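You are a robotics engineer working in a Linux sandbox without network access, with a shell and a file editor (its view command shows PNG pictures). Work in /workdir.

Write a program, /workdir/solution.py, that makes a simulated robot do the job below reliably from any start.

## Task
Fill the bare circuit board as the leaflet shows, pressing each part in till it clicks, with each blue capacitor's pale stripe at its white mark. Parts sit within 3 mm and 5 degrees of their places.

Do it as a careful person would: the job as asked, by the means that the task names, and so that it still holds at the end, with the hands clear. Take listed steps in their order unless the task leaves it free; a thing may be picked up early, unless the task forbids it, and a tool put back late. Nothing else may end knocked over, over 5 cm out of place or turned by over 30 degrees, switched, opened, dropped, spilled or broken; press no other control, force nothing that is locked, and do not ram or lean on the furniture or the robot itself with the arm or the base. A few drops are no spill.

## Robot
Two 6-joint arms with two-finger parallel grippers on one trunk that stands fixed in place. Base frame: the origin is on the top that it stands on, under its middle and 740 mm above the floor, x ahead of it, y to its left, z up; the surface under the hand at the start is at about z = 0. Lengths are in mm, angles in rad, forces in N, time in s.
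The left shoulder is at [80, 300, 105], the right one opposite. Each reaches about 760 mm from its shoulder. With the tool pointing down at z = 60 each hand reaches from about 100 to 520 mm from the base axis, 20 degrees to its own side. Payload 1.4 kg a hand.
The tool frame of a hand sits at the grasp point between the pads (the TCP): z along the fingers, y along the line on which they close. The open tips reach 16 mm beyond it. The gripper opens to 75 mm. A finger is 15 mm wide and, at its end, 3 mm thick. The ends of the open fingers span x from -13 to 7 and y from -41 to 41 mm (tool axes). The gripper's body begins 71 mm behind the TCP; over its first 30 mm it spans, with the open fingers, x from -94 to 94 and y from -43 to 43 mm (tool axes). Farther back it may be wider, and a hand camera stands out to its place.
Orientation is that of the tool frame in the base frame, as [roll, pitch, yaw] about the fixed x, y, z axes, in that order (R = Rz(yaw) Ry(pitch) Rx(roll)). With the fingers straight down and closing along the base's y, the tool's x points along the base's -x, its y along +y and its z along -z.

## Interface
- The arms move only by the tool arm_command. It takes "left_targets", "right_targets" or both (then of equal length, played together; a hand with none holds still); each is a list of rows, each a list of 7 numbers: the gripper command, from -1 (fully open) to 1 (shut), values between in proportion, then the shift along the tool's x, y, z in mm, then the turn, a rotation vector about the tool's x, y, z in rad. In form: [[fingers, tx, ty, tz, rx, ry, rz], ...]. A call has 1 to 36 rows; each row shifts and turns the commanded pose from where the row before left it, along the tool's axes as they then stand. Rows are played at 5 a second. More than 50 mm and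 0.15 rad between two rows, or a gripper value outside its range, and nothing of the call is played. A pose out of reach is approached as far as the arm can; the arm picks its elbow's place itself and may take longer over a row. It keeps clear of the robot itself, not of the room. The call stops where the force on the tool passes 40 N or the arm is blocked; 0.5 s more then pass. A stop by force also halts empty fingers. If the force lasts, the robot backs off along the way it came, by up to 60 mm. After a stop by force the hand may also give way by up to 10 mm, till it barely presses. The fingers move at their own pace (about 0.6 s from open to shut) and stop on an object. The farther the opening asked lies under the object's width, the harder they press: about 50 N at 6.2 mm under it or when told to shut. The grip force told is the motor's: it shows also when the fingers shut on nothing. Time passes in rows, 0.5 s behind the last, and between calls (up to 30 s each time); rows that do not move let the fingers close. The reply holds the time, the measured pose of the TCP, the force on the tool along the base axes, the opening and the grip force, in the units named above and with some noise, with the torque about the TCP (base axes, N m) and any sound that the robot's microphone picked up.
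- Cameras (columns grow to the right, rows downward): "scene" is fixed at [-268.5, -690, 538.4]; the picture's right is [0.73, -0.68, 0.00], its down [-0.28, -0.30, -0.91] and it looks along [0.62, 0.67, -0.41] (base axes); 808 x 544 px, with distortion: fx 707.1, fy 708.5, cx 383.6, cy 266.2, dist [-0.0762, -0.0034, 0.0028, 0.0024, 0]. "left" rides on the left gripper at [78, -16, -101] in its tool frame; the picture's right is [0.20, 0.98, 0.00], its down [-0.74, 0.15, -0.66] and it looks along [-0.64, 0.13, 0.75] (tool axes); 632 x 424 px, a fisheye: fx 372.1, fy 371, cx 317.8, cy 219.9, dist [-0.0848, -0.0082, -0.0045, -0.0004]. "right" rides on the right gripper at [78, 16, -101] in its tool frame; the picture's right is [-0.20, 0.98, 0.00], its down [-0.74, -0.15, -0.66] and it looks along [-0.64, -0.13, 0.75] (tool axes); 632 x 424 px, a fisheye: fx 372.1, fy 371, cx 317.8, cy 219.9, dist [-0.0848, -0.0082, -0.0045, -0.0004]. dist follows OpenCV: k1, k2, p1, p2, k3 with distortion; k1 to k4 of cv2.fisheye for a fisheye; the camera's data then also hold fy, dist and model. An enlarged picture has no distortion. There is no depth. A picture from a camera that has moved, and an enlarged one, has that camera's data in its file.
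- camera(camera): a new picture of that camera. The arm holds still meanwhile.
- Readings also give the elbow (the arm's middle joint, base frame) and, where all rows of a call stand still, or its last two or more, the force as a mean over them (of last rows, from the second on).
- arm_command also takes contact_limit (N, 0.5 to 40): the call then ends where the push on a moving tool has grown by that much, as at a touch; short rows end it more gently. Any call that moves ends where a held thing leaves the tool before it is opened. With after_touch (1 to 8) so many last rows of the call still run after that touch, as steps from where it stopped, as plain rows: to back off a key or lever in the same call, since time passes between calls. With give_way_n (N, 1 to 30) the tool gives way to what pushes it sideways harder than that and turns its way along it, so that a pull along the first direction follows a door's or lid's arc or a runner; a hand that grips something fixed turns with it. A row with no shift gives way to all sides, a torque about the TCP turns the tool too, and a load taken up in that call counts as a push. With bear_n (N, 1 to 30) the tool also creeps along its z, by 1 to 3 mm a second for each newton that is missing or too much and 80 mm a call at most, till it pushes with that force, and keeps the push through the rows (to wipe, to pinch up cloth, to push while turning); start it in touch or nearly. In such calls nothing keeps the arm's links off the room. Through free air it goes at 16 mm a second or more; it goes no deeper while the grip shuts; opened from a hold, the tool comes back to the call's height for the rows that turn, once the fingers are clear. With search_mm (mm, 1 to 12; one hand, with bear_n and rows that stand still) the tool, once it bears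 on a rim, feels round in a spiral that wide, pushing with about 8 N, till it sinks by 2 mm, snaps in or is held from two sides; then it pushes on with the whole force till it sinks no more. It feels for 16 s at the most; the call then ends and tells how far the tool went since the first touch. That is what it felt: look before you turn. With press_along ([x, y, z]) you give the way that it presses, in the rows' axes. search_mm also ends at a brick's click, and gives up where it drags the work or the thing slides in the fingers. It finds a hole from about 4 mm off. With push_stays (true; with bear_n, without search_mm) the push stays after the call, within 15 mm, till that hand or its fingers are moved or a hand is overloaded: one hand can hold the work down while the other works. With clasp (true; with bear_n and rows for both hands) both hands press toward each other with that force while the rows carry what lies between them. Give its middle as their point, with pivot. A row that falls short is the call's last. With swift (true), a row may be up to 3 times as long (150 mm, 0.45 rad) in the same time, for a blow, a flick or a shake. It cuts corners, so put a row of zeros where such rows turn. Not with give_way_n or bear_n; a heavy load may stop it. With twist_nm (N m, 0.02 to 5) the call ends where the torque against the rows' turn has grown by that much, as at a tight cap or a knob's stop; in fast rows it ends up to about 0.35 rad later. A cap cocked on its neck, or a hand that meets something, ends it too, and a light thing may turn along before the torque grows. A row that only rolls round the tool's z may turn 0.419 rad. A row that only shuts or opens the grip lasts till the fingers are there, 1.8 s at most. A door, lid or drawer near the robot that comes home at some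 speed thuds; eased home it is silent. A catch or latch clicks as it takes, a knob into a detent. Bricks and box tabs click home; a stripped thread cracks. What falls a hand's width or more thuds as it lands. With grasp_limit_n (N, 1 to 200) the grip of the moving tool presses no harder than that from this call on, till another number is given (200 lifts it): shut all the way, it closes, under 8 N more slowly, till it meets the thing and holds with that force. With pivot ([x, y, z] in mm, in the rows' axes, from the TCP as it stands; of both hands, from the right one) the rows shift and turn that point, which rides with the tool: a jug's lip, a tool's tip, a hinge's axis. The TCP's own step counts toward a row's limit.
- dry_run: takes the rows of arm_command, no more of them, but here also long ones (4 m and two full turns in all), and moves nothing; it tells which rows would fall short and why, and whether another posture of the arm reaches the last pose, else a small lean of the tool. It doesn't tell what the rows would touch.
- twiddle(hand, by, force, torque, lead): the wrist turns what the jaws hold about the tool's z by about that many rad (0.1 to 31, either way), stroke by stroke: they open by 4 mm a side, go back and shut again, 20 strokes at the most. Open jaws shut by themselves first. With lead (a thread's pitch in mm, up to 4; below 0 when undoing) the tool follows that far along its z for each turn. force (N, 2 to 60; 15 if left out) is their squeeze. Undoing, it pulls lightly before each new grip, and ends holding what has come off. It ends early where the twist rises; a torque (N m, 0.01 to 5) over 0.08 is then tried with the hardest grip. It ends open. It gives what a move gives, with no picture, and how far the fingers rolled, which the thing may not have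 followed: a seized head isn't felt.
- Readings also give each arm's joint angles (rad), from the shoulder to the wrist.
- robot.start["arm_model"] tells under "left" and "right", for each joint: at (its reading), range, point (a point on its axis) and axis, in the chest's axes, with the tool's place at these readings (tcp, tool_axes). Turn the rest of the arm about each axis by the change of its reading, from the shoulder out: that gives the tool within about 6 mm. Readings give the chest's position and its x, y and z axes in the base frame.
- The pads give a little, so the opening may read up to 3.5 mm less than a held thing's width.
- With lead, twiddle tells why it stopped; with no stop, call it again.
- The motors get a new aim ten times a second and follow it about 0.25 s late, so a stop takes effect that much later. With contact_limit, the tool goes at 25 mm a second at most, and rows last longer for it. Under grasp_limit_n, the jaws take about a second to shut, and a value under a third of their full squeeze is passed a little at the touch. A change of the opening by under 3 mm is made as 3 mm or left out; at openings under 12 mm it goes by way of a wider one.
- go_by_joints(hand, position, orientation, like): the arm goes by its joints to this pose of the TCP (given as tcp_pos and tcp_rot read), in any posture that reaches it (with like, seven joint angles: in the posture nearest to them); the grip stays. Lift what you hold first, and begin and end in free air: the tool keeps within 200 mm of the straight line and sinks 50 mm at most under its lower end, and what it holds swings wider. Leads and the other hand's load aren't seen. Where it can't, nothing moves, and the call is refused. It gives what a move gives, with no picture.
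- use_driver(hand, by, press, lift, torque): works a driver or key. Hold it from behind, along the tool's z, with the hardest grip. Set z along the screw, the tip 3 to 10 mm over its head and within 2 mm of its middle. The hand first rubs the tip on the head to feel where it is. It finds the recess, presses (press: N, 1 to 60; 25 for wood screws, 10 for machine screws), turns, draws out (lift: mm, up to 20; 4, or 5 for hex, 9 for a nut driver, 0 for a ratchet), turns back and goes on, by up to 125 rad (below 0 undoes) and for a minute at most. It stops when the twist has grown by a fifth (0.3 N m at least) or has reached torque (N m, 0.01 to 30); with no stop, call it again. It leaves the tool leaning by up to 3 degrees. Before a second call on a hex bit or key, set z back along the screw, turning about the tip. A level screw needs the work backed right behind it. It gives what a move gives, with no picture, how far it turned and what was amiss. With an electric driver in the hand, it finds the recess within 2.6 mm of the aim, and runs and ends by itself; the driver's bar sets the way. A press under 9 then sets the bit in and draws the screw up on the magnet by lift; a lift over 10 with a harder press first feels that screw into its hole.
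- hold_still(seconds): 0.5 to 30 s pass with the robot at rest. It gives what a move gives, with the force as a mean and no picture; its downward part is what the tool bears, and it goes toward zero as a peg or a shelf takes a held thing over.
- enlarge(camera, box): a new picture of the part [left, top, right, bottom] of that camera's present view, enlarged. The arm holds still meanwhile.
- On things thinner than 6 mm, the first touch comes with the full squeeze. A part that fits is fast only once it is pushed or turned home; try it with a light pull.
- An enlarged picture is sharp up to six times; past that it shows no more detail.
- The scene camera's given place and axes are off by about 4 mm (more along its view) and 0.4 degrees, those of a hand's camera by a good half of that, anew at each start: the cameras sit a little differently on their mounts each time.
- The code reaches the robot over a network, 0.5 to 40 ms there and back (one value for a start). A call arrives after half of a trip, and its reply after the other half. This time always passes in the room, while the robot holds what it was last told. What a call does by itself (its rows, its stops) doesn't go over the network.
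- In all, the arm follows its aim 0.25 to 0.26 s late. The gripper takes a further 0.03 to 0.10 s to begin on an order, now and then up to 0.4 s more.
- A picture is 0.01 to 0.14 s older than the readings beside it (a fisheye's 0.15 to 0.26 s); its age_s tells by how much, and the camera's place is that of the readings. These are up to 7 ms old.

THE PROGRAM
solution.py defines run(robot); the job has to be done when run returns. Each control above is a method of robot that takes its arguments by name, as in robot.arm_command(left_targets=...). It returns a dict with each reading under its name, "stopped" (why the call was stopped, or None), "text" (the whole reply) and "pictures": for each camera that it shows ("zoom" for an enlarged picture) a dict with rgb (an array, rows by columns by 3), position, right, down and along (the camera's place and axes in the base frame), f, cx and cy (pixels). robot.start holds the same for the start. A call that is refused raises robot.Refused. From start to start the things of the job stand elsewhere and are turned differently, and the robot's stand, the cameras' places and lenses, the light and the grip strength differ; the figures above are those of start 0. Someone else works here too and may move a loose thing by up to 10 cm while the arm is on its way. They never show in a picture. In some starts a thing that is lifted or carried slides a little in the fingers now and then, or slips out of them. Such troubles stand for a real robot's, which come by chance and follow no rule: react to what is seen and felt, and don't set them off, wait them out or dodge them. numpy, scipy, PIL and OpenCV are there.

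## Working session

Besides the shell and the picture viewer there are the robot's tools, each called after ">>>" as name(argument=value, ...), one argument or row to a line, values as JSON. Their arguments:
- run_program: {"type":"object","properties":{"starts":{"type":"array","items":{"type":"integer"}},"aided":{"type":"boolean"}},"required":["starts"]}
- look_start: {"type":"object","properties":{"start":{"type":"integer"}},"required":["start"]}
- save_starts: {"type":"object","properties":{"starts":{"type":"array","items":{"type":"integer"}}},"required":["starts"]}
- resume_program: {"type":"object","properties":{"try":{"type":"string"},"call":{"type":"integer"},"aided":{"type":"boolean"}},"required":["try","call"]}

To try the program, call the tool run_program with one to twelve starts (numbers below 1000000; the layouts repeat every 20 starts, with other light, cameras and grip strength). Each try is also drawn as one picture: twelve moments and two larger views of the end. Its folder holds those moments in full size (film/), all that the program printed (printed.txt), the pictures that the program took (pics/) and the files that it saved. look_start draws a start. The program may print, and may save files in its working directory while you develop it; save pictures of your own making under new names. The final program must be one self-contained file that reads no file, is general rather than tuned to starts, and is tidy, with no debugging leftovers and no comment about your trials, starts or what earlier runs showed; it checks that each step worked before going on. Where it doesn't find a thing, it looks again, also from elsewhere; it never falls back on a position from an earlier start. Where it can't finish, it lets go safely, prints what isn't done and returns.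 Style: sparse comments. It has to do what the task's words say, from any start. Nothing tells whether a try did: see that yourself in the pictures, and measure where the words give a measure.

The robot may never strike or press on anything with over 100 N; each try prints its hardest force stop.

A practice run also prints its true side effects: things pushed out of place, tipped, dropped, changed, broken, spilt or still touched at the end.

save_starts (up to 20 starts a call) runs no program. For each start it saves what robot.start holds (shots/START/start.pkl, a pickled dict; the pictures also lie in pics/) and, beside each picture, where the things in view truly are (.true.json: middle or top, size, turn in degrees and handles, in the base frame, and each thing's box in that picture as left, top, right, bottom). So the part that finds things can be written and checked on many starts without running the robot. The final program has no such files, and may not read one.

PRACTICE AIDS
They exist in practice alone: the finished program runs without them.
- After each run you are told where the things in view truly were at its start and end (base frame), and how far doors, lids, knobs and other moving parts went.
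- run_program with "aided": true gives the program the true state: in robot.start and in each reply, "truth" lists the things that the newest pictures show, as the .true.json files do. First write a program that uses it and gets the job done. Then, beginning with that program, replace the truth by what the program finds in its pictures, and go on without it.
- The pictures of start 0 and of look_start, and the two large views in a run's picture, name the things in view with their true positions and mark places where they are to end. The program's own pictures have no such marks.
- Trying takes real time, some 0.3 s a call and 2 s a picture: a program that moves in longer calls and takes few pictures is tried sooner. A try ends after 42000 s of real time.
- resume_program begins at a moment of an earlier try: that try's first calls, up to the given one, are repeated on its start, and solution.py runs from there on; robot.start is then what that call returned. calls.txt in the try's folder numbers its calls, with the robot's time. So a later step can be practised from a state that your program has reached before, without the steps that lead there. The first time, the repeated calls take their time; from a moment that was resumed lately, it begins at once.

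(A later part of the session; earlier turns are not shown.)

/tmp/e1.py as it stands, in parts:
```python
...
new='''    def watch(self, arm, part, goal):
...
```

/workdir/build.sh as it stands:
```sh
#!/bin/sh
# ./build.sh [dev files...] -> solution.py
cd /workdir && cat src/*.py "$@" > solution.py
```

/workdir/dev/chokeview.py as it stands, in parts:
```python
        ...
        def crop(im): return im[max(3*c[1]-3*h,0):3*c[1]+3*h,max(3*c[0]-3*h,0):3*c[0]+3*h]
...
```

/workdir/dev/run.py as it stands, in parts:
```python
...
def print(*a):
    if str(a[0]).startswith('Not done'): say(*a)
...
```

```bash
cd /workdir && ./build.sh && python -c "import solution" && rm -rf dev/src_047 && cp -r src dev/src_047 && cp solution.py dev/final_047.py && grep -c "" solution.py && grep -n "open(\|pickle\|truth\|LIMIT\|RESUME" solution.py
```

```text
2413
```

>>> run_program(
  starts=[303,306,308,311,314,319],
)

```text
start 303: the program ran to its end; ended at 2124 s after 1158 calls; force stops 0; side effects: none; picture: runs/047_start303/film.png
truly, at the start (base frame, mm): cartridge fuse middle [250.0, -303.0, 20.0], turned 29.0 degrees; white header middle [405.0, 199.0, 22.0], turned 84.0 degrees; red header middle [345.0, 144.0, 20.0], turned 107.0 degrees; film capacitor middle [378.0, 110.0, 21.0], turned -97.0 degrees; film capacitor middle [427.0, -257.0, 21.0], turned -56.0 degrees; power relay middle [401.0, 300.0, 14.0], turned -16.0 degrees; cement resistor middle [553.0, 275.0, 20.0], turned 172.0 degrees; cement resistor middle [588.0, 211.0, 20.0], turned 103.0 degrees; finned rectifier middle [506.0, -41.0, 23.0], turned 136.0 degrees; ring choke middle [471.0, -313.0, 25.0], turned -58.0 degrees; electrolytic capacitor middle [443.0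, 125.0, 31.0], turned -169.0 degrees; electrolytic capacitor middle [501.0, 29.0, 31.0], turned 87.0 degrees; electrolytic capacitor middle [447.0, -197.0, 31.0], turned 48.0 degrees; electrolytic capacitor middle [575.0, -274.0, 31.0], turned 94.0 degrees; bare board middle [403.0, -20.0, 38.0], turned -90.0 degrees; board kit pallet middle [493.0, -20.0, 20.0], turned -90.0 degrees
truly, at the end (base frame, mm): cartridge fuse middle [357.0, -31.0, 42.0], turned 90.0 degrees; white header middle [357.0, 58.0, 37.0], turned 89.0 degrees; red header middle [357.0, -104.0, 37.0], turned -90.0 degrees; film capacitor middle [399.0, -37.0, 41.0], turned 90.0 degrees; film capacitor middle [399.0, 2.0, 41.0], turned -90.0 degrees; power relay middle [399.0, 48.0, 41.0], turned -90.0 degrees; cement resistor middle [357.0, 31.0, 43.0], turned 90.0 degrees; cement resistor middle [357.0, 7.0, 43.0], turned -90.0 degrees; finned rectifier middle [359.0, -76.0, 47.0], turned -90.0 degrees; ring choke middle [399.0, -84.0, 49.0], turned 90.0 degrees; electrolytic capacitor middle [444.0, -83.0, 56.0], turned -90.0 degrees; electrolytic capacitor middle [445.0, -41.0, 56.0], turned -90.0 degrees; electrolytic capacitor middle [445.0, 43.0, 56.0], turned -90.0 degrees; electrolytic capacitor middle [444.0, 1.0, 56.0], turned -90.0 degrees; bare board middle [403.0, -20.0, 38.0], turned -90.0 degrees; board kit pallet middle [493.0, -20.0, 20.0], turned -90.0 degrees

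start 306: the program ran to its end; ended at 1898 s after 1044 calls; force stops 1, the hardest at 40 N; side effects: none; picture: runs/047_start306/film.png
truly, at the start (base frame, mm): cartridge fuse middle [468.0, -18.0, 20.0], turned -68.0 degrees; white header middle [446.0, 118.0, 20.0], turned 22.0 degrees; red header middle [318.0, -200.0, 20.0], turned 17.0 degrees; film capacitor middle [296.0, 255.0, 21.0], turned -18.0 degrees; film capacitor middle [382.0, -168.0, 21.0], turned 136.0 degrees; power relay middle [407.0, 182.0, 28.0], turned -84.0 degrees; cement resistor middle [150.0, -77.0, 7.0], turned 157.0 degrees; cement resistor middle [194.0, -29.0, 20.0], turned 97.0 degrees; finned rectifier middle [225.0, 110.0, 23.0], turned -103.0 degrees; ring choke middle [453.0, -268.0, 24.0], turned -113.0 degrees; electrolytic capacitor middle [380.0, 280.0, 31.0], turned 140.0 degrees; electrolytic capacitor middle [486.0, 173.0, 31.0], turned -21.0 degrees; electrolytic capacitor middle [439.0, -169.0, 30.0], turned -74.0 degrees; electrolytic capacitor middle [410.0, -251.0, 31.0], turned 2.0 degrees; bare board middle [353.0, 30.0, 38.0], turned -90.0 degrees; board kit pallet middle [443.0, 30.0, 20.0], turned -90.0 degrees
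truly, at the end (base frame, mm): cartridge fuse middle [306.0, 17.0, 42.0], turned 90.0 degrees; white header middle [306.0, 107.0, 37.0], turned 90.0 degrees; red header middle [306.0, -55.0, 37.0], turned -90.0 degrees; film capacitor middle [348.0, 11.0, 41.0], turned 90.0 degrees; film capacitor middle [348.0, 51.0, 41.0], turned 90.0 degrees; power relay middle [348.0, 98.0, 41.0], turned -90.0 degrees; cement resistor middle [306.0, 55.0, 44.0], turned -90.0 degrees; cement resistor middle [306.0, 79.0, 43.0], turned 90.0 degrees; finned rectifier middle [308.0, -27.0, 47.0], turned -90.0 degrees; ring choke middle [348.0, -35.0, 49.0], turned -90.0 degrees; electrolytic capacitor middle [393.0, 9.0, 56.0], turned -90.0 degrees; electrolytic capacitor middle [394.0, -34.0, 56.0], turned -90.0 degrees; electrolytic capacitor middle [394.0, 50.0, 56.0], turned -90.0 degrees; electrolytic capacitor middle [394.0, 92.0, 56.0], turned -90.0 degrees; bare board middle [352.0, 29.0, 38.0], turned -90.0 degrees; leaflet middle [614.0, 30.0, 148.0], turned -90.0 degrees
the resistor is not where it was

start 308: the program ran to its end; ended at 2004 s after 1183 calls; force stops 0; side effects: none; picture: runs/047_start308/film.png
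truly, at the start (base frame, mm): cartridge fuse middle [546.0, -221.0, 20.0], turned -33.0 degrees; red header middle [198.0, 16.0, 5.0], turned 26.0 degrees; film capacitor middle [429.0, 227.0, 21.0], turned -171.0 degrees; film capacitor middle [362.0, -254.0, 21.0], turned 6.0 degrees; power relay middle [193.0, 215.0, 14.0], turned 78.0 degrees; cement resistor middle [193.0, 126.0, 5.0], turned 1.0 degrees; cement resistor middle [522.0, 125.0, 20.0], turned -4.0 degrees; finned rectifier middle [395.0, -286.0, 14.0], turned 10.0 degrees; ring choke middle [472.0, -285.0, 17.0], turned -47.0 degrees; electrolytic capacitor middle [543.0, 281.0, 31.0], turned 28.0 degrees; electrolytic capacitor middle [488.0, 190.0, 45.0], turned -90.0 degrees; electrolytic capacitor middle [502.0, -168.0, 30.0], turned -63.0 degrees; electrolytic capacitor middle [528.0, -299.0, 15.0], turned -102.0 degrees; bare board middle [403.0, 30.0, 38.0], turned -90.0 degrees; board kit pallet middle [493.0, 30.0, 20.0], turned -90.0 degrees; leaflet middle [664.0, 30.0, 148.0], turned -90.0 degrees
truly, at the end (base frame, mm): cartridge fuse middle [358.0, 18.0, 42.0], turned -90.0 degrees; white header middle [358.0, 107.0, 37.0], turned -91.0 degrees; red header middle [358.0, -55.0, 37.0], turned 90.0 degrees; film capacitor middle [400.0, 12.0, 41.0], turned 90.0 degrees; film capacitor middle [400.0, 51.0, 41.0], turned 90.0 degrees; power relay middle [400.0, 97.0, 41.0], turned -90.0 degrees; cement resistor middle [358.0, 56.0, 43.0], turned -90.0 degrees; cement resistor middle [358.0, 79.0, 43.0], turned 90.0 degrees; finned rectifier middle [359.0, -27.0, 47.0], turned -90.0 degrees; ring choke middle [400.0, -35.0, 49.0], turned -90.0 degrees; electrolytic capacitor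 middle [444.0, -34.0, 56.0], turned -90.0 degrees; electrolytic capacitor middle [445.0, 92.0, 56.0], turned -90.0 degrees; electrolytic capacitor middle [445.0, 50.0, 56.0], turned -90.0 degrees; electrolytic capacitor middle [444.0, 8.0, 56.0], turned -90.0 degrees; bare board middle [404.0, 29.0, 38.0], turned -90.0 degrees; board kit pallet middle [493.0, 30.0, 20.0], turned -90.0 degrees
the right arm stopped: stopped in row 12 (right hand): the held thing left the tool; the commanded pose is now the measured one
the resistor has shifted in the fingers

start 311: the program ran to its end; ended at 1895 s after 1048 calls; force stops 0; side effects: none; picture: runs/047_start311/film.png
truly, at the start (base frame, mm): cartridge fuse middle [276.0, -26.0, 20.0], turned -137.0 degrees; white header middle [258.0, 49.0, 20.0], turned -54.0 degrees; red header middle [571.0, -292.0, 20.0], turned -170.0 degrees; film capacitor middle [333.0, 161.0, 21.0], turned 17.0 degrees; film capacitor middle [390.0, -303.0, 21.0], turned -170.0 degrees; power relay middle [407.0, 188.0, 29.0], turned 135.0 degrees; cement resistor middle [454.0, 255.0, 20.0], turned -34.0 degrees; cement resistor middle [298.0, 57.0, 20.0], turned -90.0 degrees; finned rectifier middle [346.0, -207.0, 23.0], turned 70.0 degrees; ring choke middle [229.0, -296.0, 25.0], turned -170.0 degrees; electrolytic capacitor middle [554.0, 157.0, 30.0], turned -2.0 degrees; electrolytic capacitor middle [447.0, 132.0, 31.0], turned 75.0 degrees; electrolytic capacitor middle [441.0, -251.0, 31.0], turned -21.0 degrees; electrolytic capacitor middle [518.0, -298.0, 31.0], turned 153.0 degrees; bare board middle [403.0, -20.0, 38.0], turned -90.0 degrees; board kit pallet middle [493.0, -20.0, 20.0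], turned -90.0 degrees
truly, at the end (base frame, mm): cartridge fuse middle [357.0, -32.0, 42.0], turned -90.0 degrees; white header middle [358.0, 58.0, 37.0], turned 90.0 degrees; red header middle [357.0, -104.0, 37.0], turned 90.0 degrees; film capacitor middle [399.0, -39.0, 41.0], turned -90.0 degrees; film capacitor middle [399.0, 1.0, 41.0], turned 90.0 degrees; power relay middle [400.0, 48.0, 41.0], turned -90.0 degrees; cement resistor middle [358.0, 29.0, 43.0], turned -90.0 degrees; cement resistor middle [357.0, 6.0, 44.0], turned -90.0 degrees; finned rectifier middle [359.0, -76.0, 47.0], turned -90.0 degrees; ring choke middle [399.0, -84.0, 49.0], turned 90.0 degrees; electrolytic capacitor middle [444.0, -82.0, 56.0], turned -90.0 degrees; electrolytic capacitor middle [444.0, -41.0, 56.0], turned -90.0 degrees; electrolytic capacitor middle [445.0, 43.0, 56.0], turned -90.0 degrees; electrolytic capacitor middle [444.0, 1.0, 56.0], turned -90.0 degrees; bare board middle [403.0, -20.0, 38.0], turned -90.0 degrees; board kit pallet middle [493.0, -20.0, 20.0], turned -90.0 degrees
the red header has shifted in the fingers
the red header has shifted in the fingers
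the red header has shifted in the fingers

start 314: the program ran to its end; ended at 2189 s after 1194 calls; force stops 0; side effects: none; picture: runs/047_start314/film.png
truly, at the start (base frame, mm): cartridge fuse middle [270.0, -48.0, 20.0], turned -123.0 degrees; white header middle [421.0, 243.0, 20.0], turned 83.0 degrees; red header middle [325.0, -269.0, 20.0], turned 67.0 degrees; film capacitor middle [347.0, 117.0, 21.0], turned 136.0 degrees; film capacitor middle [396.0, -290.0, 21.0], turned 21.0 degrees; power relay middle [357.0, 204.0, 28.0], turned -166.0 degrees; cement resistor middle [378.0, 292.0, 11.0], turned -13.0 degrees; cement resistor middle [355.0, 293.0, 7.0], turned -2.0 degrees; finned rectifier middle [199.0, -152.0, 16.0], turned 60.0 degrees; ring choke middle [464.0, -250.0, 29.0], turned 44.0 degrees; electrolytic capacitor middle [444.0, 151.0, 31.0], turned -88.0 degrees; electrolytic capacitor middle [514.0, 57.0, 31.0], turned -5.0 degrees; electrolytic capacitor middle [455.0, -186.0, 31.0], turned 26.0 degrees; electrolytic capacitor middle [488.0, -378.0, 16.0], turned 134.0 degrees; bare board middle [403.0, -20.0, 38.0], turned -90.0 degrees; board kit pallet middle [493.0, -20.0, 20.0], turned -90.0 degrees
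truly, at the end (base frame, mm): cartridge fuse middle [357.0, -32.0, 42.0], turned 90.0 degrees; white header middle [357.0, 58.0, 37.0], turned 89.0 degrees; red header middle [357.0, -104.0, 37.0], turned -90.0 degrees; film capacitor middle [399.0, -37.0, 41.0], turned -90.0 degrees; film capacitor middle [399.0, 3.0, 41.0], turned -90.0 degrees; power relay middle [399.0, 48.0, 41.0], turned -90.0 degrees; cement resistor middle [357.0, 30.0, 43.0], turned 90.0 degrees; cement resistor middle [357.0, 6.0, 43.0], turned -90.0 degrees; finned rectifier middle [359.0, -76.0, 47.0], turned -90.0 degrees; ring choke middle [399.0, -84.0, 49.0], turned 89.0 degrees; electrolytic capacitor middle [444.0, -41.0, 56.0], turned -90.0 degrees; electrolytic capacitor middle [444.0, -83.0, 56.0], turned -90.0 degrees; electrolytic capacitor middle [444.0, 43.0, 56.0], turned -90.0 degrees; electrolytic capacitor middle [444.0, 1.0, 56.0], turned -90.0 degrees; bare board middle [403.0, -20.0, 38.0], turned -90.0 degrees; board kit pallet middle [493.0, -20.0, 20.0], turned -90.0 degrees
the resistor has shifted in the fingers
the resistor has shifted in the fingers
the resistor has shifted in the fingers
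the left arm stopped: stopped in row 6 (left hand): the held thing left the tool; the commanded pose is now the measured one
the resistor has shifted in the fingers
the capacitor has shifted in the fingers
the right arm has no free way
the left arm stopped: stopped in row 10 (left hand): the held thing left the tool; the commanded pose is now the measured one

start 319: the program ran to its end; ended at 1825 s after 1044 calls; force stops 0; side effects: none; picture: runs/047_start319/film.png
truly, at the start (base frame, mm): cartridge fuse middle [325.0, -292.0, 20.0], turned -94.0 degrees; white header middle [357.0, -176.0, 20.0], turned -97.0 degrees; red header middle [392.0, 107.0, 20.0], turned -142.0 degrees; film capacitor middle [388.0, 246.0, 21.0], turned 84.0 degrees; film capacitor middle [393.0, -255.0, 30.0], turned -90.0 degrees; power relay middle [239.0, 251.0, 28.0], turned 74.0 degrees; cement resistor middle [325.0, 108.0, 20.0], turned 141.0 degrees; cement resistor middle [415.0, 275.0, 20.0], turned 93.0 degrees; finned rectifier middle [528.0, -63.0, 23.0], turned -109.0 degrees; ring choke middle [570.0, -286.0, 25.0], turned -98.0 degrees; electrolytic capacitor middle [532.0, 145.0, 31.0], turned -101.0 degrees; electrolytic capacitor middle [527.0, 89.0, 31.0], turned -116.0 degrees; electrolytic capacitor middle [455.0, -222.0, 31.0], turned 95.0 degrees; electrolytic capacitor middle [440.0, -309.0, 31.0], turned 15.0 degrees; bare board middle [403.0, -20.0, 38.0], turned -90.0 degrees; board kit pallet middle [493.0, -20.0, 20.0], turned -90.0 degrees
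truly, at the end (base frame, mm): cartridge fuse middle [357.0, -32.0, 42.0], turned -90.0 degrees; white header middle [357.0, 58.0, 37.0], turned 90.0 degrees; red header middle [358.0, -104.0, 37.0], turned 90.0 degrees; film capacitor middle [399.0, 2.0, 41.0], turned 90.0 degrees; film capacitor middle [399.0, -38.0, 41.0], turned -90.0 degrees; power relay middle [399.0, 48.0, 41.0], turned -90.0 degrees; cement resistor middle [357.0, 30.0, 43.0], turned 90.0 degrees; cement resistor middle [357.0, 6.0, 43.0], turned -90.0 degrees; finned rectifier middle [359.0, -76.0, 47.0], turned -90.0 degrees; ring choke middle [399.0, -84.0, 49.0], turned 90.0 degrees; electrolytic capacitor middle [444.0, -83.0, 56.0], turned -90.0 degrees; electrolytic capacitor middle [444.0, -41.0, 56.0], turned -90.0 degrees; electrolytic capacitor middle [444.0, 1.0, 56.0], turned -90.0 degrees; electrolytic capacitor middle [444.0, 43.0, 56.0], turned -90.0 degrees; bare board middle [403.0, -20.0, 38.0], turned -90.0 degrees; board kit pallet middle [493.0, -20.0, 20.0], turned -90.0 degrees
the choke is not where it was
the left arm has no free way
the left arm has no free way
```

```bash
cd /workdir && cmp solution.py dev/final_047.py && echo same && ls runs | tail -8 && grep -n -i "stop" runs/047_start306/calls.txt | grep -i -v "contact" | head
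```

```text
same
046_start225
046_start226
047_start303
047_start306
047_start308
047_start311
047_start314
047_start319
```

>>> run_program(
  starts=[300,304,307,312,315,318],
)

```text
start 300: the program ran to its end; ended at 1890 s after 1029 calls; force stops 0; side effects: none; picture: runs/048_start300/film.png
truly, at the start (base frame, mm): cartridge fuse middle [470.0, -222.0, 20.0], turned 106.0 degrees; white header middle [179.0, 164.0, 20.0], turned -83.0 degrees; red header middle [153.0, -103.0, 9.0], turned -90.0 degrees; film capacitor middle [316.0, 172.0, 21.0], turned 111.0 degrees; film capacitor middle [314.0, -300.0, 21.0], turned -101.0 degrees; power relay middle [214.0, 109.0, 29.0], turned 132.0 degrees; cement resistor middle [211.0, -85.0, 20.0], turned 135.0 degrees; cement resistor middle [140.0, 126.0, 5.0], turned 166.0 degrees; finned rectifier middle [263.0, 37.0, 23.0], turned -13.0 degrees; ring choke middle [462.0, -33.0, 25.0], turned -112.0 degrees; electrolytic capacitor middle [408.0, 144.0, 31.0], turned 47.0 degrees; electrolytic capacitor middle [474.0, 65.0, 31.0], turned 9.0 degrees; electrolytic capacitor middle [472.0, -164.0, 31.0], turned -116.0 degrees; electrolytic capacitor middle [465.0, -339.0, 31.0], turned -137.0 degrees; bare board middle [353.0, -70.0, 38.0], turned -90.0 degrees; board kit pallet middle [443.0, -70.0, 20.0], turned -90.0 degrees
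truly, at the end (base frame, mm): cartridge fuse middle [307.0, -83.0, 42.0], turned 90.0 degrees; white header middle [307.0, 8.0, 37.0], turned 90.0 degrees; red header middle [307.0, -154.0, 37.0], turned 91.0 degrees; film capacitor middle [349.0, -88.0, 41.0], turned -90.0 degrees; film capacitor middle [349.0, -48.0, 41.0], turned 90.0 degrees; power relay middle [349.0, -2.0, 41.0], turned -90.0 degrees; cement resistor middle [307.0, -20.0, 43.0], turned -90.0 degrees; cement resistor middle [307.0, -44.0, 43.0], turned 90.0 degrees; finned rectifier middle [309.0, -126.0, 47.0], turned -90.0 degrees; ring choke middle [349.0, -134.0, 49.0], turned -90.0 degrees; electrolytic capacitor middle [394.0, -49.0, 56.0], turned -90.0 degrees; electrolytic capacitor middle [394.0, -133.0, 56.0], turned -90.0 degrees; electrolytic capacitor middle [394.0, -91.0, 56.0], turned -90.0 degrees; electrolytic capacitor middle [394.0, -7.0, 56.0], turned -90.0 degrees; bare board middle [353.0, -70.0, 38.0], turned -90.0 degrees; leaflet middle [614.0, -70.0, 148.0], turned -90.0 degrees
the capacitor is not where it was

start 304: the program ran to its end; ended at 1985 s after 1046 calls; force stops 0; side effects: none; picture: runs/048_start304/film.png
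truly, at the start (base frame, mm): cartridge fuse middle [289.0, -92.0, 20.0], turned 139.0 degrees; white header middle [251.0, 86.0, 20.0], turned 0.0 degrees; red header middle [217.0, -148.0, 20.0], turned 112.0 degrees; film capacitor middle [440.0, 170.0, 21.0], turned -13.0 degrees; film capacitor middle [353.0, -257.0, 21.0], turned -19.0 degrees; power relay middle [545.0, 250.0, 28.0], turned -159.0 degrees; cement resistor middle [517.0, 29.0, 20.0], turned -124.0 degrees; cement resistor middle [534.0, 295.0, 5.0], turned -77.0 degrees; finned rectifier middle [201.0, -300.0, 16.0], turned -134.0 degrees; ring choke middle [485.0, -153.0, 28.0], turned -72.0 degrees; electrolytic capacitor middle [535.0, 199.0, 31.0], turned -83.0 degrees; electrolytic capacitor middle [486.0, 111.0, 30.0], turned -99.0 degrees; electrolytic capacitor middle [523.0, -93.0, 31.0], turned -64.0 degrees; electrolytic capacitor middle [470.0, -217.0, 30.0], turned 144.0 degrees; bare board middle [403.0, -20.0, 38.0], turned -90.0 degrees; board kit pallet middle [493.0, -20.0, 20.0], turned -90.0 degrees
truly, at the end (base frame, mm): cartridge fuse middle [357.0, -32.0, 42.0], turned 90.0 degrees; white header middle [357.0, 58.0, 37.0], turned 90.0 degrees; red header middle [357.0, -104.0, 37.0], turned -90.0 degrees; film capacitor middle [399.0, -38.0, 41.0], turned 90.0 degrees; film capacitor middle [399.0, 2.0, 41.0], turned -90.0 degrees; power relay middle [399.0, 48.0, 41.0], turned -90.0 degrees; cement resistor middle [357.0, 7.0, 43.0], turned 90.0 degrees; cement resistor middle [357.0, 30.0, 43.0], turned 90.0 degrees; finned rectifier middle [358.0, -76.0, 47.0], turned -90.0 degrees; ring choke middle [399.0, -84.0, 49.0], turned 90.0 degrees; electrolytic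 capacitor middle [444.0, -41.0, 56.0], turned -90.0 degrees; electrolytic capacitor middle [443.0, 1.0, 56.0], turned -90.0 degrees; electrolytic capacitor middle [444.0, -83.0, 56.0], turned -90.0 degrees; electrolytic capacitor middle [444.0, 44.0, 56.0], turned -90.0 degrees; bare board middle [403.0, -20.0, 38.0], turned -90.0 degrees; board kit pallet middle [493.0, -20.0, 20.0], turned -90.0 degrees
the relay has shifted in the fingers
the relay has shifted in the fingers
the resistor has shifted in the fingers
there is no way to handle the rectifier

start 307: the program ran to its end; ended at 1764 s after 972 calls; force stops 0; side effects: none; picture: runs/048_start307/film.png
truly, at the start (base frame, mm): cartridge fuse middle [267.0, -18.0, 20.0], turned 171.0 degrees; white header middle [348.0, -179.0, 20.0], turned 78.0 degrees; red header middle [239.0, -223.0, 20.0], turned -14.0 degrees; film capacitor middle [393.0, 182.0, 21.0], turned 165.0 degrees; film capacitor middle [374.0, -333.0, 12.0], turned 93.0 degrees; power relay middle [524.0, 4.0, 28.0], turned -109.0 degrees; cement resistor middle [329.0, 155.0, 20.0], turned 149.0 degrees; cement resistor middle [250.0, 80.0, 20.0], turned 130.0 degrees; finned rectifier middle [427.0, -177.0, 23.0], turned -80.0 degrees; ring choke middle [501.0, -53.0, 25.0], turned 4.0 degrees; electrolytic capacitor middle [483.0, 250.0, 31.0], turned 66.0 degrees; electrolytic capacitor middle [533.0, 106.0, 31.0], turned -5.0 degrees; electrolytic capacitor middle [527.0, -148.0, 31.0], turned 16.0 degrees; electrolytic capacitor middle [517.0, -220.0, 31.0], turned -79.0 degrees; bare board middle [403.0, -20.0, 38.0], turned -90.0 degrees; board kit pallet middle [493.0, -20.0, 20.0], turned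 -90.0 degrees
truly, at the end (base frame, mm): cartridge fuse middle [357.0, -32.0, 42.0], turned -90.0 degrees; white header middle [357.0, 58.0, 37.0], turned 90.0 degrees; red header middle [357.0, -104.0, 37.0], turned -90.0 degrees; film capacitor middle [399.0, -39.0, 41.0], turned 90.0 degrees; film capacitor middle [399.0, 2.0, 41.0], turned 90.0 degrees; power relay middle [399.0, 48.0, 41.0], turned -90.0 degrees; cement resistor middle [357.0, 30.0, 43.0], turned -90.0 degrees; cement resistor middle [357.0, 6.0, 44.0], turned -90.0 degrees; finned rectifier middle [358.0, -76.0, 47.0], turned -90.0 degrees; ring choke middle [399.0, -84.0, 49.0], turned 90.0 degrees; electrolytic capacitor middle [444.0, -83.0, 56.0], turned -90.0 degrees; electrolytic capacitor middle [444.0, -41.0, 56.0], turned -90.0 degrees; electrolytic capacitor middle [444.0, 43.0, 56.0], turned -90.0 degrees; electrolytic capacitor middle [444.0, 1.0, 56.0], turned -90.0 degrees; bare board middle [403.0, -20.0, 38.0], turned -90.0 degrees; board kit pallet middle [493.0, -20.0, 20.0], turned -90.0 degrees

start 312: the program ran to its end; ended at 1966 s after 1065 calls; force stops 0; side effects: none; picture: runs/048_start312/film.png
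truly, at the start (base frame, mm): cartridge fuse middle [233.0, -206.0, 20.0], turned 87.0 degrees; white header middle [286.0, -34.0, 20.0], turned -106.0 degrees; red header middle [203.0, -259.0, 6.0], turned 154.0 degrees; film capacitor middle [366.0, 224.0, 21.0], turned -7.0 degrees; film capacitor middle [346.0, -301.0, 21.0], turned -107.0 degrees; power relay middle [265.0, 133.0, 28.0], turned 145.0 degrees; cement resistor middle [216.0, -117.0, 20.0], turned 158.0 degrees; cement resistor middle [544.0, 161.0, 20.0], turned 150.0 degrees; finned rectifier middle [521.0, -228.0, 23.0], turned 48.0 degrees; ring choke middle [271.0, -89.0, 25.0], turned 6.0 degrees; electrolytic capacitor middle [567.0, 251.0, 31.0], turned 9.0 degrees; electrolytic capacitor middle [472.0, 110.0, 30.0], turned -129.0 degrees; electrolytic capacitor middle [443.0, -205.0, 31.0], turned 141.0 degrees; electrolytic capacitor middle [442.0, -266.0, 31.0], turned 117.0 degrees; bare board middle [403.0, -20.0, 38.0], turned -90.0 degrees; board kit pallet middle [493.0, -20.0, 20.0], turned -90.0 degrees
truly, at the end (base frame, mm): cartridge fuse middle [357.0, -33.0, 42.0], turned 90.0 degrees; white header middle [357.0, 58.0, 37.0], turned -90.0 degrees; red header middle [357.0, -104.0, 37.0], turned -90.0 degrees; film capacitor middle [399.0, -38.0, 41.0], turned 90.0 degrees; film capacitor middle [399.0, 2.0, 41.0], turned -90.0 degrees; power relay middle [399.0, 48.0, 41.0], turned -90.0 degrees; cement resistor middle [357.0, 30.0, 43.0], turned 90.0 degrees; cement resistor middle [357.0, 5.0, 43.0], turned 90.0 degrees; finned rectifier middle [358.0, -76.0, 47.0], turned -90.0 degrees; ring choke middle [399.0, -84.0, 49.0], turned 90.0 degrees; electrolytic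 capacitor middle [444.0, -83.0, 56.0], turned -90.0 degrees; electrolytic capacitor middle [444.0, -41.0, 56.0], turned -90.0 degrees; electrolytic capacitor middle [444.0, 43.0, 56.0], turned -90.0 degrees; electrolytic capacitor middle [444.0, 1.0, 57.0], turned -90.0 degrees; bare board middle [403.0, -20.0, 38.0], turned -90.0 degrees; board kit pallet middle [493.0, -20.0, 20.0], turned -90.0 degrees
there is no way to handle the red header

start 315: the program ran to its end; ended at 2471 s after 1345 calls; force stops 0; side effects: none; picture: runs/048_start315/film.png
truly, at the start (base frame, mm): cartridge fuse middle [524.0, -253.0, 20.0], turned 147.0 degrees; white header middle [346.0, 79.0, 20.0], turned 130.0 degrees; red header middle [382.0, -278.0, 20.0], turned 41.0 degrees; film capacitor middle [360.0, 169.0, 21.0], turned 149.0 degrees; film capacitor middle [445.0, -377.0, 16.0], turned 34.0 degrees; power relay middle [443.0, 248.0, 16.0], turned 76.0 degrees; cement resistor middle [347.0, -202.0, 20.0], turned 101.0 degrees; cement resistor middle [486.0, 202.0, 20.0], turned 52.0 degrees; finned rectifier middle [196.0, -252.0, 13.0], turned 61.0 degrees; ring choke middle [498.0, 3.0, 25.0], turned -157.0 degrees; electrolytic capacitor middle [522.0, 162.0, 30.0], turned 162.0 degrees; electrolytic capacitor middle [517.0, 66.0, 31.0], turned 160.0 degrees; electrolytic capacitor middle [471.0, -199.0, 30.0], turned 122.0 degrees; electrolytic capacitor middle [499.0, -301.0, 45.0], turned -90.0 degrees; bare board middle [403.0, -70.0, 38.0], turned -90.0 degrees; board kit pallet middle [493.0, -70.0, 20.0], turned -90.0 degrees
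truly, at the end (base frame, mm): cartridge fuse middle [357.0, -82.0, 42.0], turned 90.0 degrees; white header middle [358.0, 8.0, 37.0], turned -90.0 degrees; red header middle [357.0, -154.0, 37.0], turned -90.0 degrees; film capacitor middle [399.0, -88.0, 41.0], turned -90.0 degrees; film capacitor middle [400.0, -48.0, 41.0], turned 90.0 degrees; power relay middle [400.0, -2.0, 41.0], turned -90.0 degrees; cement resistor middle [358.0, -20.0, 43.0], turned 90.0 degrees; cement resistor middle [358.0, -44.0, 43.0], turned 90.0 degrees; finned rectifier middle [359.0, -126.0, 47.0], turned -90.0 degrees; ring choke middle [399.0, -134.0, 49.0], turned -90.0 degrees; electrolytic capacitor middle [445.0, -91.0, 56.0], turned -90.0 degrees; electrolytic capacitor middle [444.0, -49.0, 56.0], turned -90.0 degrees; electrolytic capacitor middle [444.0, -7.0, 56.0], turned -90.0 degrees; electrolytic capacitor middle [445.0, -133.0, 56.0], turned -90.0 degrees; bare board middle [403.0, -70.0, 38.0], turned -90.0 degrees; board kit pallet middle [493.0, -70.0, 20.0], turned -90.0 degrees
the fuse is not where it was
the left arm stopped: stopped in row 15 (left hand): the held thing left the tool; the commanded pose is now the measured one
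the left arm stopped: stopped in row 5 (left hand): the held thing left the tool; the commanded pose is now the measured one
the left hand did not get hold of the white header
the left hand did not get hold of the white header
the resistor has shifted in the fingers

start 318: the program ran to its end; ended at 1933 s after 1056 calls; force stops 0; side effects: none; picture: runs/048_start318/film.png
truly, at the start (base frame, mm): cartridge fuse middle [194.0, -310.0, 5.0], turned -124.0 degrees; white header middle [308.0, -143.0, 20.0], turned 175.0 degrees; film capacitor middle [444.0, 152.0, 21.0], turned -49.0 degrees; film capacitor middle [330.0, -267.0, 21.0], turned 76.0 degrees; power relay middle [274.0, 51.0, 28.0], turned -153.0 degrees; cement resistor middle [546.0, -43.0, 20.0], turned -8.0 degrees; cement resistor middle [219.0, 2.0, 20.0], turned 97.0 degrees; finned rectifier middle [298.0, -43.0, 23.0], turned 178.0 degrees; ring choke middle [164.0, -35.0, 10.0], turned -131.0 degrees; electrolytic capacitor middle [521.0, 149.0, 31.0], turned -25.0 degrees; electrolytic capacitor middle [537.0, -3.0, 31.0], turned -88.0 degrees; electrolytic capacitor middle [529.0, -209.0, 31.0], turned -70.0 degrees; electrolytic capacitor middle [465.0, -390.0, 23.0], turned -117.0 degrees; bare board middle [403.0, -70.0, 38.0], turned -90.0 degrees; board kit pallet middle [493.0, -70.0, 20.0], turned -90.0 degrees; leaflet middle [664.0, -70.0, 148.0], turned -90.0 degrees
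truly, at the end (base frame, mm): cartridge fuse middle [357.0, -82.0, 42.0], turned -90.0 degrees; white header middle [357.0, 8.0, 37.0], turned -90.0 degrees; red header middle [357.0, -154.0, 37.0], turned 90.0 degrees; film capacitor middle [399.0, -48.0, 41.0], turned 90.0 degrees; film capacitor middle [399.0, -88.0, 41.0], turned 90.0 degrees; power relay middle [399.0, -2.0, 41.0], turned -90.0 degrees; cement resistor middle [357.0, -43.0, 44.0], turned -90.0 degrees; cement resistor middle [357.0, -20.0, 43.0], turned 90.0 degrees; finned rectifier middle [359.0, -126.0, 47.0], turned -90.0 degrees; ring choke middle [399.0, -134.0, 49.0], turned -90.0 degrees; electrolytic capacitor middle [444.0, -133.0, 56.0], turned -90.0 degrees; electrolytic capacitor middle [444.0, -91.0, 56.0], turned -90.0 degrees; electrolytic capacitor middle [444.0, -49.0, 56.0], turned -90.0 degrees; electrolytic capacitor middle [444.0, -7.0, 56.0], turned -90.0 degrees; bare board middle [403.0, -70.0, 38.0], turned -90.0 degrees; board kit pallet middle [493.0, -70.0, 20.0], turned -90.0 degrees
```

```bash
cd /workdir && ls runs/048_start304 runs/048_start304/film | head -40; for d in runs/047_* runs/048_*; do echo "== $d"; cat $d/printed.txt; done; head -c 1500 runs/047_start306/calls.txt; grep -n -i "40 N\|force" runs/047_start306/calls.txt | head -5 | cut -c1-400
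```

```text
runs/048_start304:
calls.txt
film
film.png
pics
printed.txt
solution.py

runs/048_start304/film:
00_0s.png
01_63s.png
02_119s.png
03_179s.png
04_295s.png
05_466s.png
06_713s.png
07_935s.png
08_1164s.png
09_1361s.png
10_1682s.png
11_1985s.png
== runs/047_start303
== runs/047_start306
the resistor is not where it was
== runs/047_start308
the right arm stopped: stopped in row 12 (right hand): the held thing left the tool; the commanded pose is now the measured one
the resistor has shifted in the fingers
== runs/047_start311
the red header has shifted in the fingers
the red header has shifted in the fingers
the red header has shifted in the fingers
== runs/047_start314
the resistor has shifted in the fingers
the resistor has shifted in the fingers
the resistor has shifted in the fingers
the left arm stopped: stopped in row 6 (left hand): the held thing left the tool; the commanded pose is now the measured one
the resistor has shifted in the fingers
the capacitor has shifted in the fingers
the right arm has no free way
the left arm stopped: stopped in row 10 (left hand): the held thing left the tool; the commanded pose is now the measured one
== runs/047_start319
the choke is not where it was
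the left arm has no free way
the left arm has no free way
== runs/048_start300
the capacitor is not where it was
== runs/048_start304
the relay has shifted in the fingers
the relay has shifted in the fingers
the resistor has shifted in the fingers
there is no way to handle the rectifier
== runs/048_start307
== runs/048_start312
there is no way to handle the red header
== runs/048_start315
the fuse is not where it was
the left arm stopped: stopped in row 15 (left hand): the held thing left the tool; the commanded pose is now the measured one
the left arm stopped: stopped in row 5 (left hand): the held thing left the tool; the commanded pose is now the measured one
the left hand did not get hold of the white header
the left hand did not get hold of the white header
the resistor has shifted in the fingers
== runs/048_start318
1 1.6 s arm_command
2 3.1 s arm_command
3 5.3 s arm_command
4 6.0 s go_by_joints
5 8.2 s arm_command
6 9.0 s go_by_joints
7 12.4 s arm_command
8 12.4 s camera
9 14.6 s arm_command
10 14.6 s camera
11 19.0 s arm_command
12 19.1 s camera
13 27.1 s arm_command
14 28.8 s arm_command
15 28.8 s camera
16 36.8 s arm_command
17 39.0 s arm_command
18 39.0 s camera
19 45.6 s arm_command
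20 45.7 s camera
21 52.2 s arm_command
22 52.3 s camera
23 60.5 s arm_command
24 62.2 s arm_command
25 62.3 s camera
26 71.2 s arm_command
27 74.6 s arm_command
28 74.6 s camera
29 82.5 s arm_command
30 84.4 s arm_command
31 84.5 s camera
32 92.1 s arm_command
33 92.1 s camera
34 98.6 s arm_command
35 98.6 s camera
36 106.4 s arm_command
37 106.5 s camera
38 114.3 s arm_command
39 115.2 s arm_command
40 115.3 s camera
41 118.1 s arm_command
42 118.2 s camera
43 124.4 s arm_command
44 124.4 s camera
45 130.7 s arm_command
46 130.7 s camera
47 132.5 s arm_command
48 132.5 s camera
49 137.8 s arm_command
50 138.6 s go_by_joints
51 142.1 s arm_command
52 142.2 s camera
53 144.6 s arm_command
54 144.6 s camera
55 151.6 s arm_command
56 151.6 s camera
57 158.2 s arm_command
58 158.3 s camera
59 165.3 s arm_command
60 165.3 s camera
61 173.3 s arm_command
62 174.3 s arm_command
63 174.3 s camera
64 177.3 s arm_command
65 177.3 s camera
66 184.6 s arm_command
67 184.7 s camera
68 190.0 s arm_command
69 190.1 s camera
70 193.3 s arm_command
71 193.3 s camera
72 195.5 s arm_command
73 195.6 s camera
74 197.8 s ar
```

View /workdir/runs/048_start315/film.png

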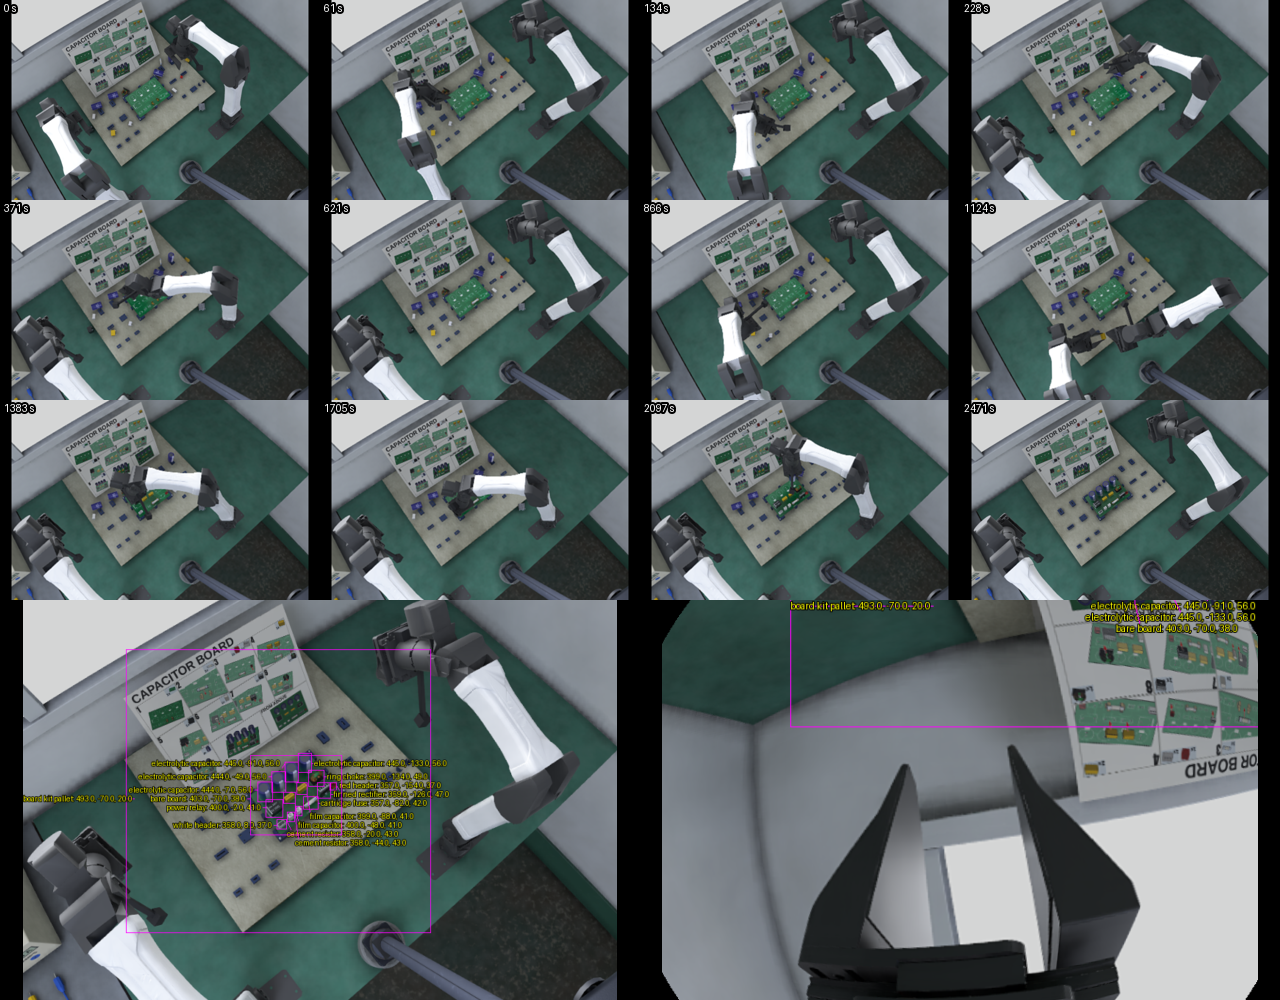

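```bash
cd /workdir && tail -n 170 solution.py; echo ------; grep -n "stopped" solution.py; awk 'NF>4' runs/047_start306/calls.txt | head -20; grep -n "open(\|pickle\|truth\|imread\|imwrite\|np.load\|np.save" solution.py
```

```text
        super().__init__(robot)
        self.last_seen, self.in_the_way = None, None

    def begin(self):
        for arm in self.arms:
            if not arm.parked and not arm.sightings:
                arm.follow([arm.q - (0, .15, .05, 0, 0, 0)])
            arm.opening = 0
        for arm in self.arms:
            self.park(arm)
        self.survey()

    def open_places(self):
        return [place for place in LEAFLET if not any(part.place is place for part in self.seated)]

    @property
    def held(self):
        return [arm.load for arm in self.arms if arm.load]

    def look_round(self, centre, radius):
        area, views = SEARCH_AREA[self.within_reach(SEARCH_AREA) & (norm(SEARCH_AREA - centre) < radius)], []
        for arm in sorted(self.arms, key=lambda arm: arm.parked):
            mine = area[(area[:, Y] * arm.side > -30) | (radius < 150)]
            if len(mine) and (not views or radius >= 150):
                self.make_room(arm)
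                arm.opening = 0
                views += self.scan(arm, mine)
        if views:
            self.search(views, area)

    def find_again(self):
        """Look for a part that has moved or fallen, in wider and wider circles."""
        near, self.last_seen, count = self.last_seen, None, len(self.loose)
        for radius in (45, 130, 260):
            if len(self.loose) == count and self.missing():
                self.look_round(near, radius)

    def find(self, kind):
        """Look all over for a part; one that was taken for a like one is looked at anew."""
        alike = {other for _, kinds, _ in SIGNS if kind in kinds for other in kinds}
        for doubted in ((), alike):
            self.loose = [part for part in self.loose if part.kind not in doubted]
            self.look_round(np.zeros(3), np.inf)
            if any(part.kind is kind for part in self.loose):
                return
        raise Setback(f'no {kind.name} was found')

    def set_aside(self, part):
        """The next move that takes a part to a free spot."""
        for steady, ease in itertools.product((True, False), EASES):
            starts = self.starts(part, ease)
            leg = (self.leg(part, starts, self.rests(part, 60, steady), lambda arm: [], False, ease) if steady or self.held else
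                   cheapest(Leg(grips.cost[0], arm, grips[0], None) for arm, grips in starts.items()))
            if leg:
                break
        else:
            self.in_the_way, self.mishaps = None, []
            if not self.held:
                self.forget(part, part.middle)
            raise Setback(f'there is no way to set the {part.kind.name} aside')
        if self.held:
            self.in_the_way = None
            self.put_down(leg.giver, part, leg.goal)
        else:
            self.pick(leg.giver, part, leg.first)

    def neighbour(self, parts):
        """A loose part that may be keeping the hands off these."""
        gaps = {other: min(clearance([(other.kind.bulk, other.T)], apply(part.T, part.kind.points), 0, 50) for part in parts)
                for other in self.loose if other not in parts}
        return min((other for other, gap in gaps.items() if gap < 45), key=gaps.get, default=None)

    def step(self, places):
        """Do the next move towards filling one of these places, which are all for one kind of part."""
        kind = places[0][0]
        if self.last_seen is not None and not self.held:
            return self.find_again()
        strays = [part for part in self.held + self.loose if part is self.in_the_way or part.kind is not kind
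                  and (part in self.held or (np.abs(part.middle[:2]) < (70, 100)).all())]
        if strays and (not self.held or strays[0] in self.held):
            return self.set_aside(strays[0])
        parts = self.held or [part for part in self.loose if part.kind is kind]
        if not parts:
            return self.find(kind)
        for ease in EASES[len(self.held):]:
            leg, part = self.plan(parts, places, ease)
            if leg:
                break
        else:
            self.in_the_way = not self.held and self.neighbour(parts) or parts[0]
            raise Setback(f'there is no way to handle the {kind.name}')
        if not self.held:
            self.pick(leg.giver, part, leg.first)
        elif leg.taker:
            self.hand_over(part, leg)
        elif leg.place:
            self.insert(leg.giver, part, leg)
        else:
            self.put_down(leg.giver, part, leg.goal)

    def recover(self):
        """Find out what each hand still holds, and bring the hands into free air."""
        for arm in sorted(self.arms, key=lambda arm: arm.load is not None):
            with contextlib.suppress(Setback):
                arm.set_opening(arm.opening)
                if arm.load and arm.width < arm.load.hold.width[0] - 6:
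                    self.forget(arm.load, arm.tool[:3, 3])
                    arm.load = None
                if not arm.load and arm.width > arm.opening + 2:
                    self.let_go(arm, 8)
                for _ in range(2):
                    if arm.gap(arm.q[None], self.obstacles(arm))[0] < 10:
                        self.withdraw(arm)
                if arm.load:
                    self.check_grip(arm)

    def attempt(self, action, *arguments):
        troubles = Setback, ValueError, IndexError, cv2.error, self.robot.Refused
        try:
            action(*arguments)
            return True
        except troubles as trouble:
            print(trouble)
            with contextlib.suppress(*troubles):
                self.recover()
            return False

    def fill(self, kind):
        """Fill the open places of one kind, as long as that gets anywhere."""
        setbacks = steps = 0
        while setbacks < 24 and steps < 90 and (places := [place for place in self.open_places() if place[0] is kind]):
            done, steps = len(self.seated), steps + 1
            if not self.attempt(self.step, places):
                setbacks += 1
                if self.held and setbacks % 3 == 0:
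                    self.in_the_way = self.held[0]
            if len(self.seated) > done:
                setbacks = steps = 0

    def work(self):
        if self.surveyed or any(self.attempt(self.begin) for _ in range(3)):
            for kind in KINDS * 2:
                self.fill(kind)

    def lay_down(self, arm):
        """Lower what the hand holds onto whatever is under it."""
        path = np.array([arm.q, *arm.away(arm.tool, -400 * UP)])
        room = arm.gap(path, self.obstacles(arm), 5)
        arm.follow(path[:1 + np.argmax(np.r_[room[1:], 0] < 1)])
        self.let_go(arm, 8)
        self.withdraw(arm)

    def finish(self):
        for _ in range(3):
            if self.held:
                self.attempt(self.set_aside, self.held[0])
        for arm in self.arms:
            if arm.load:
                self.attempt(self.lay_down, arm)
        for arm in self.arms * 2:
            self.attempt(self.park, arm)
        for kind, x, y in self.open_places() + [part.place for part in self.seated if not part.fast]:
            print(f'Not done: the {kind.name} at ({x}, {y}) mm from the middle of the board.')


def run(robot):
    cv2.setNumThreads(1)
    job = Job(robot)
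    job.work()
    job.finish()
------
1189:            for q in chunk[:-1] if not (reply['stopped'] or short) else []:
1194:            if reply['stopped']:
1197:                raise Setback(f"the {self.name} arm stopped: {reply['stopped']}")
```

```bash
cd /workdir && python - <<'E'
from PIL import Image, ImageDraw
import glob
rows=[]
for d in ['runs/048_start304','runs/048_start312']:
    fs=sorted(glob.glob(d+'/film/*.png'))[4:]
    print(Image.open(fs[0]).size)
    rows.append(fs)
W,H=400,330
out=Image.new('RGB',(W*4,H*4))
for r,fs in enumerate(rows):
    for i,f in enumerate(fs):
        im=Image.open(f).convert('RGB'); w,h=im.size
        c=im.crop((int(w*.28),int(h*.27),int(w*.68),int(h*.80))).resize((W,H),Image.LANCZOS)
        ImageDraw.Draw(c).text((4,4),f[9:17]+' '+f.split('/')[-1],fill=(255,255,0))
        out.paste(c,((i%4)*W,(r*2+i//4)*H))
out.save('dev/order_048.png')
E
```

```text
(640, 400)
(640, 400)
```

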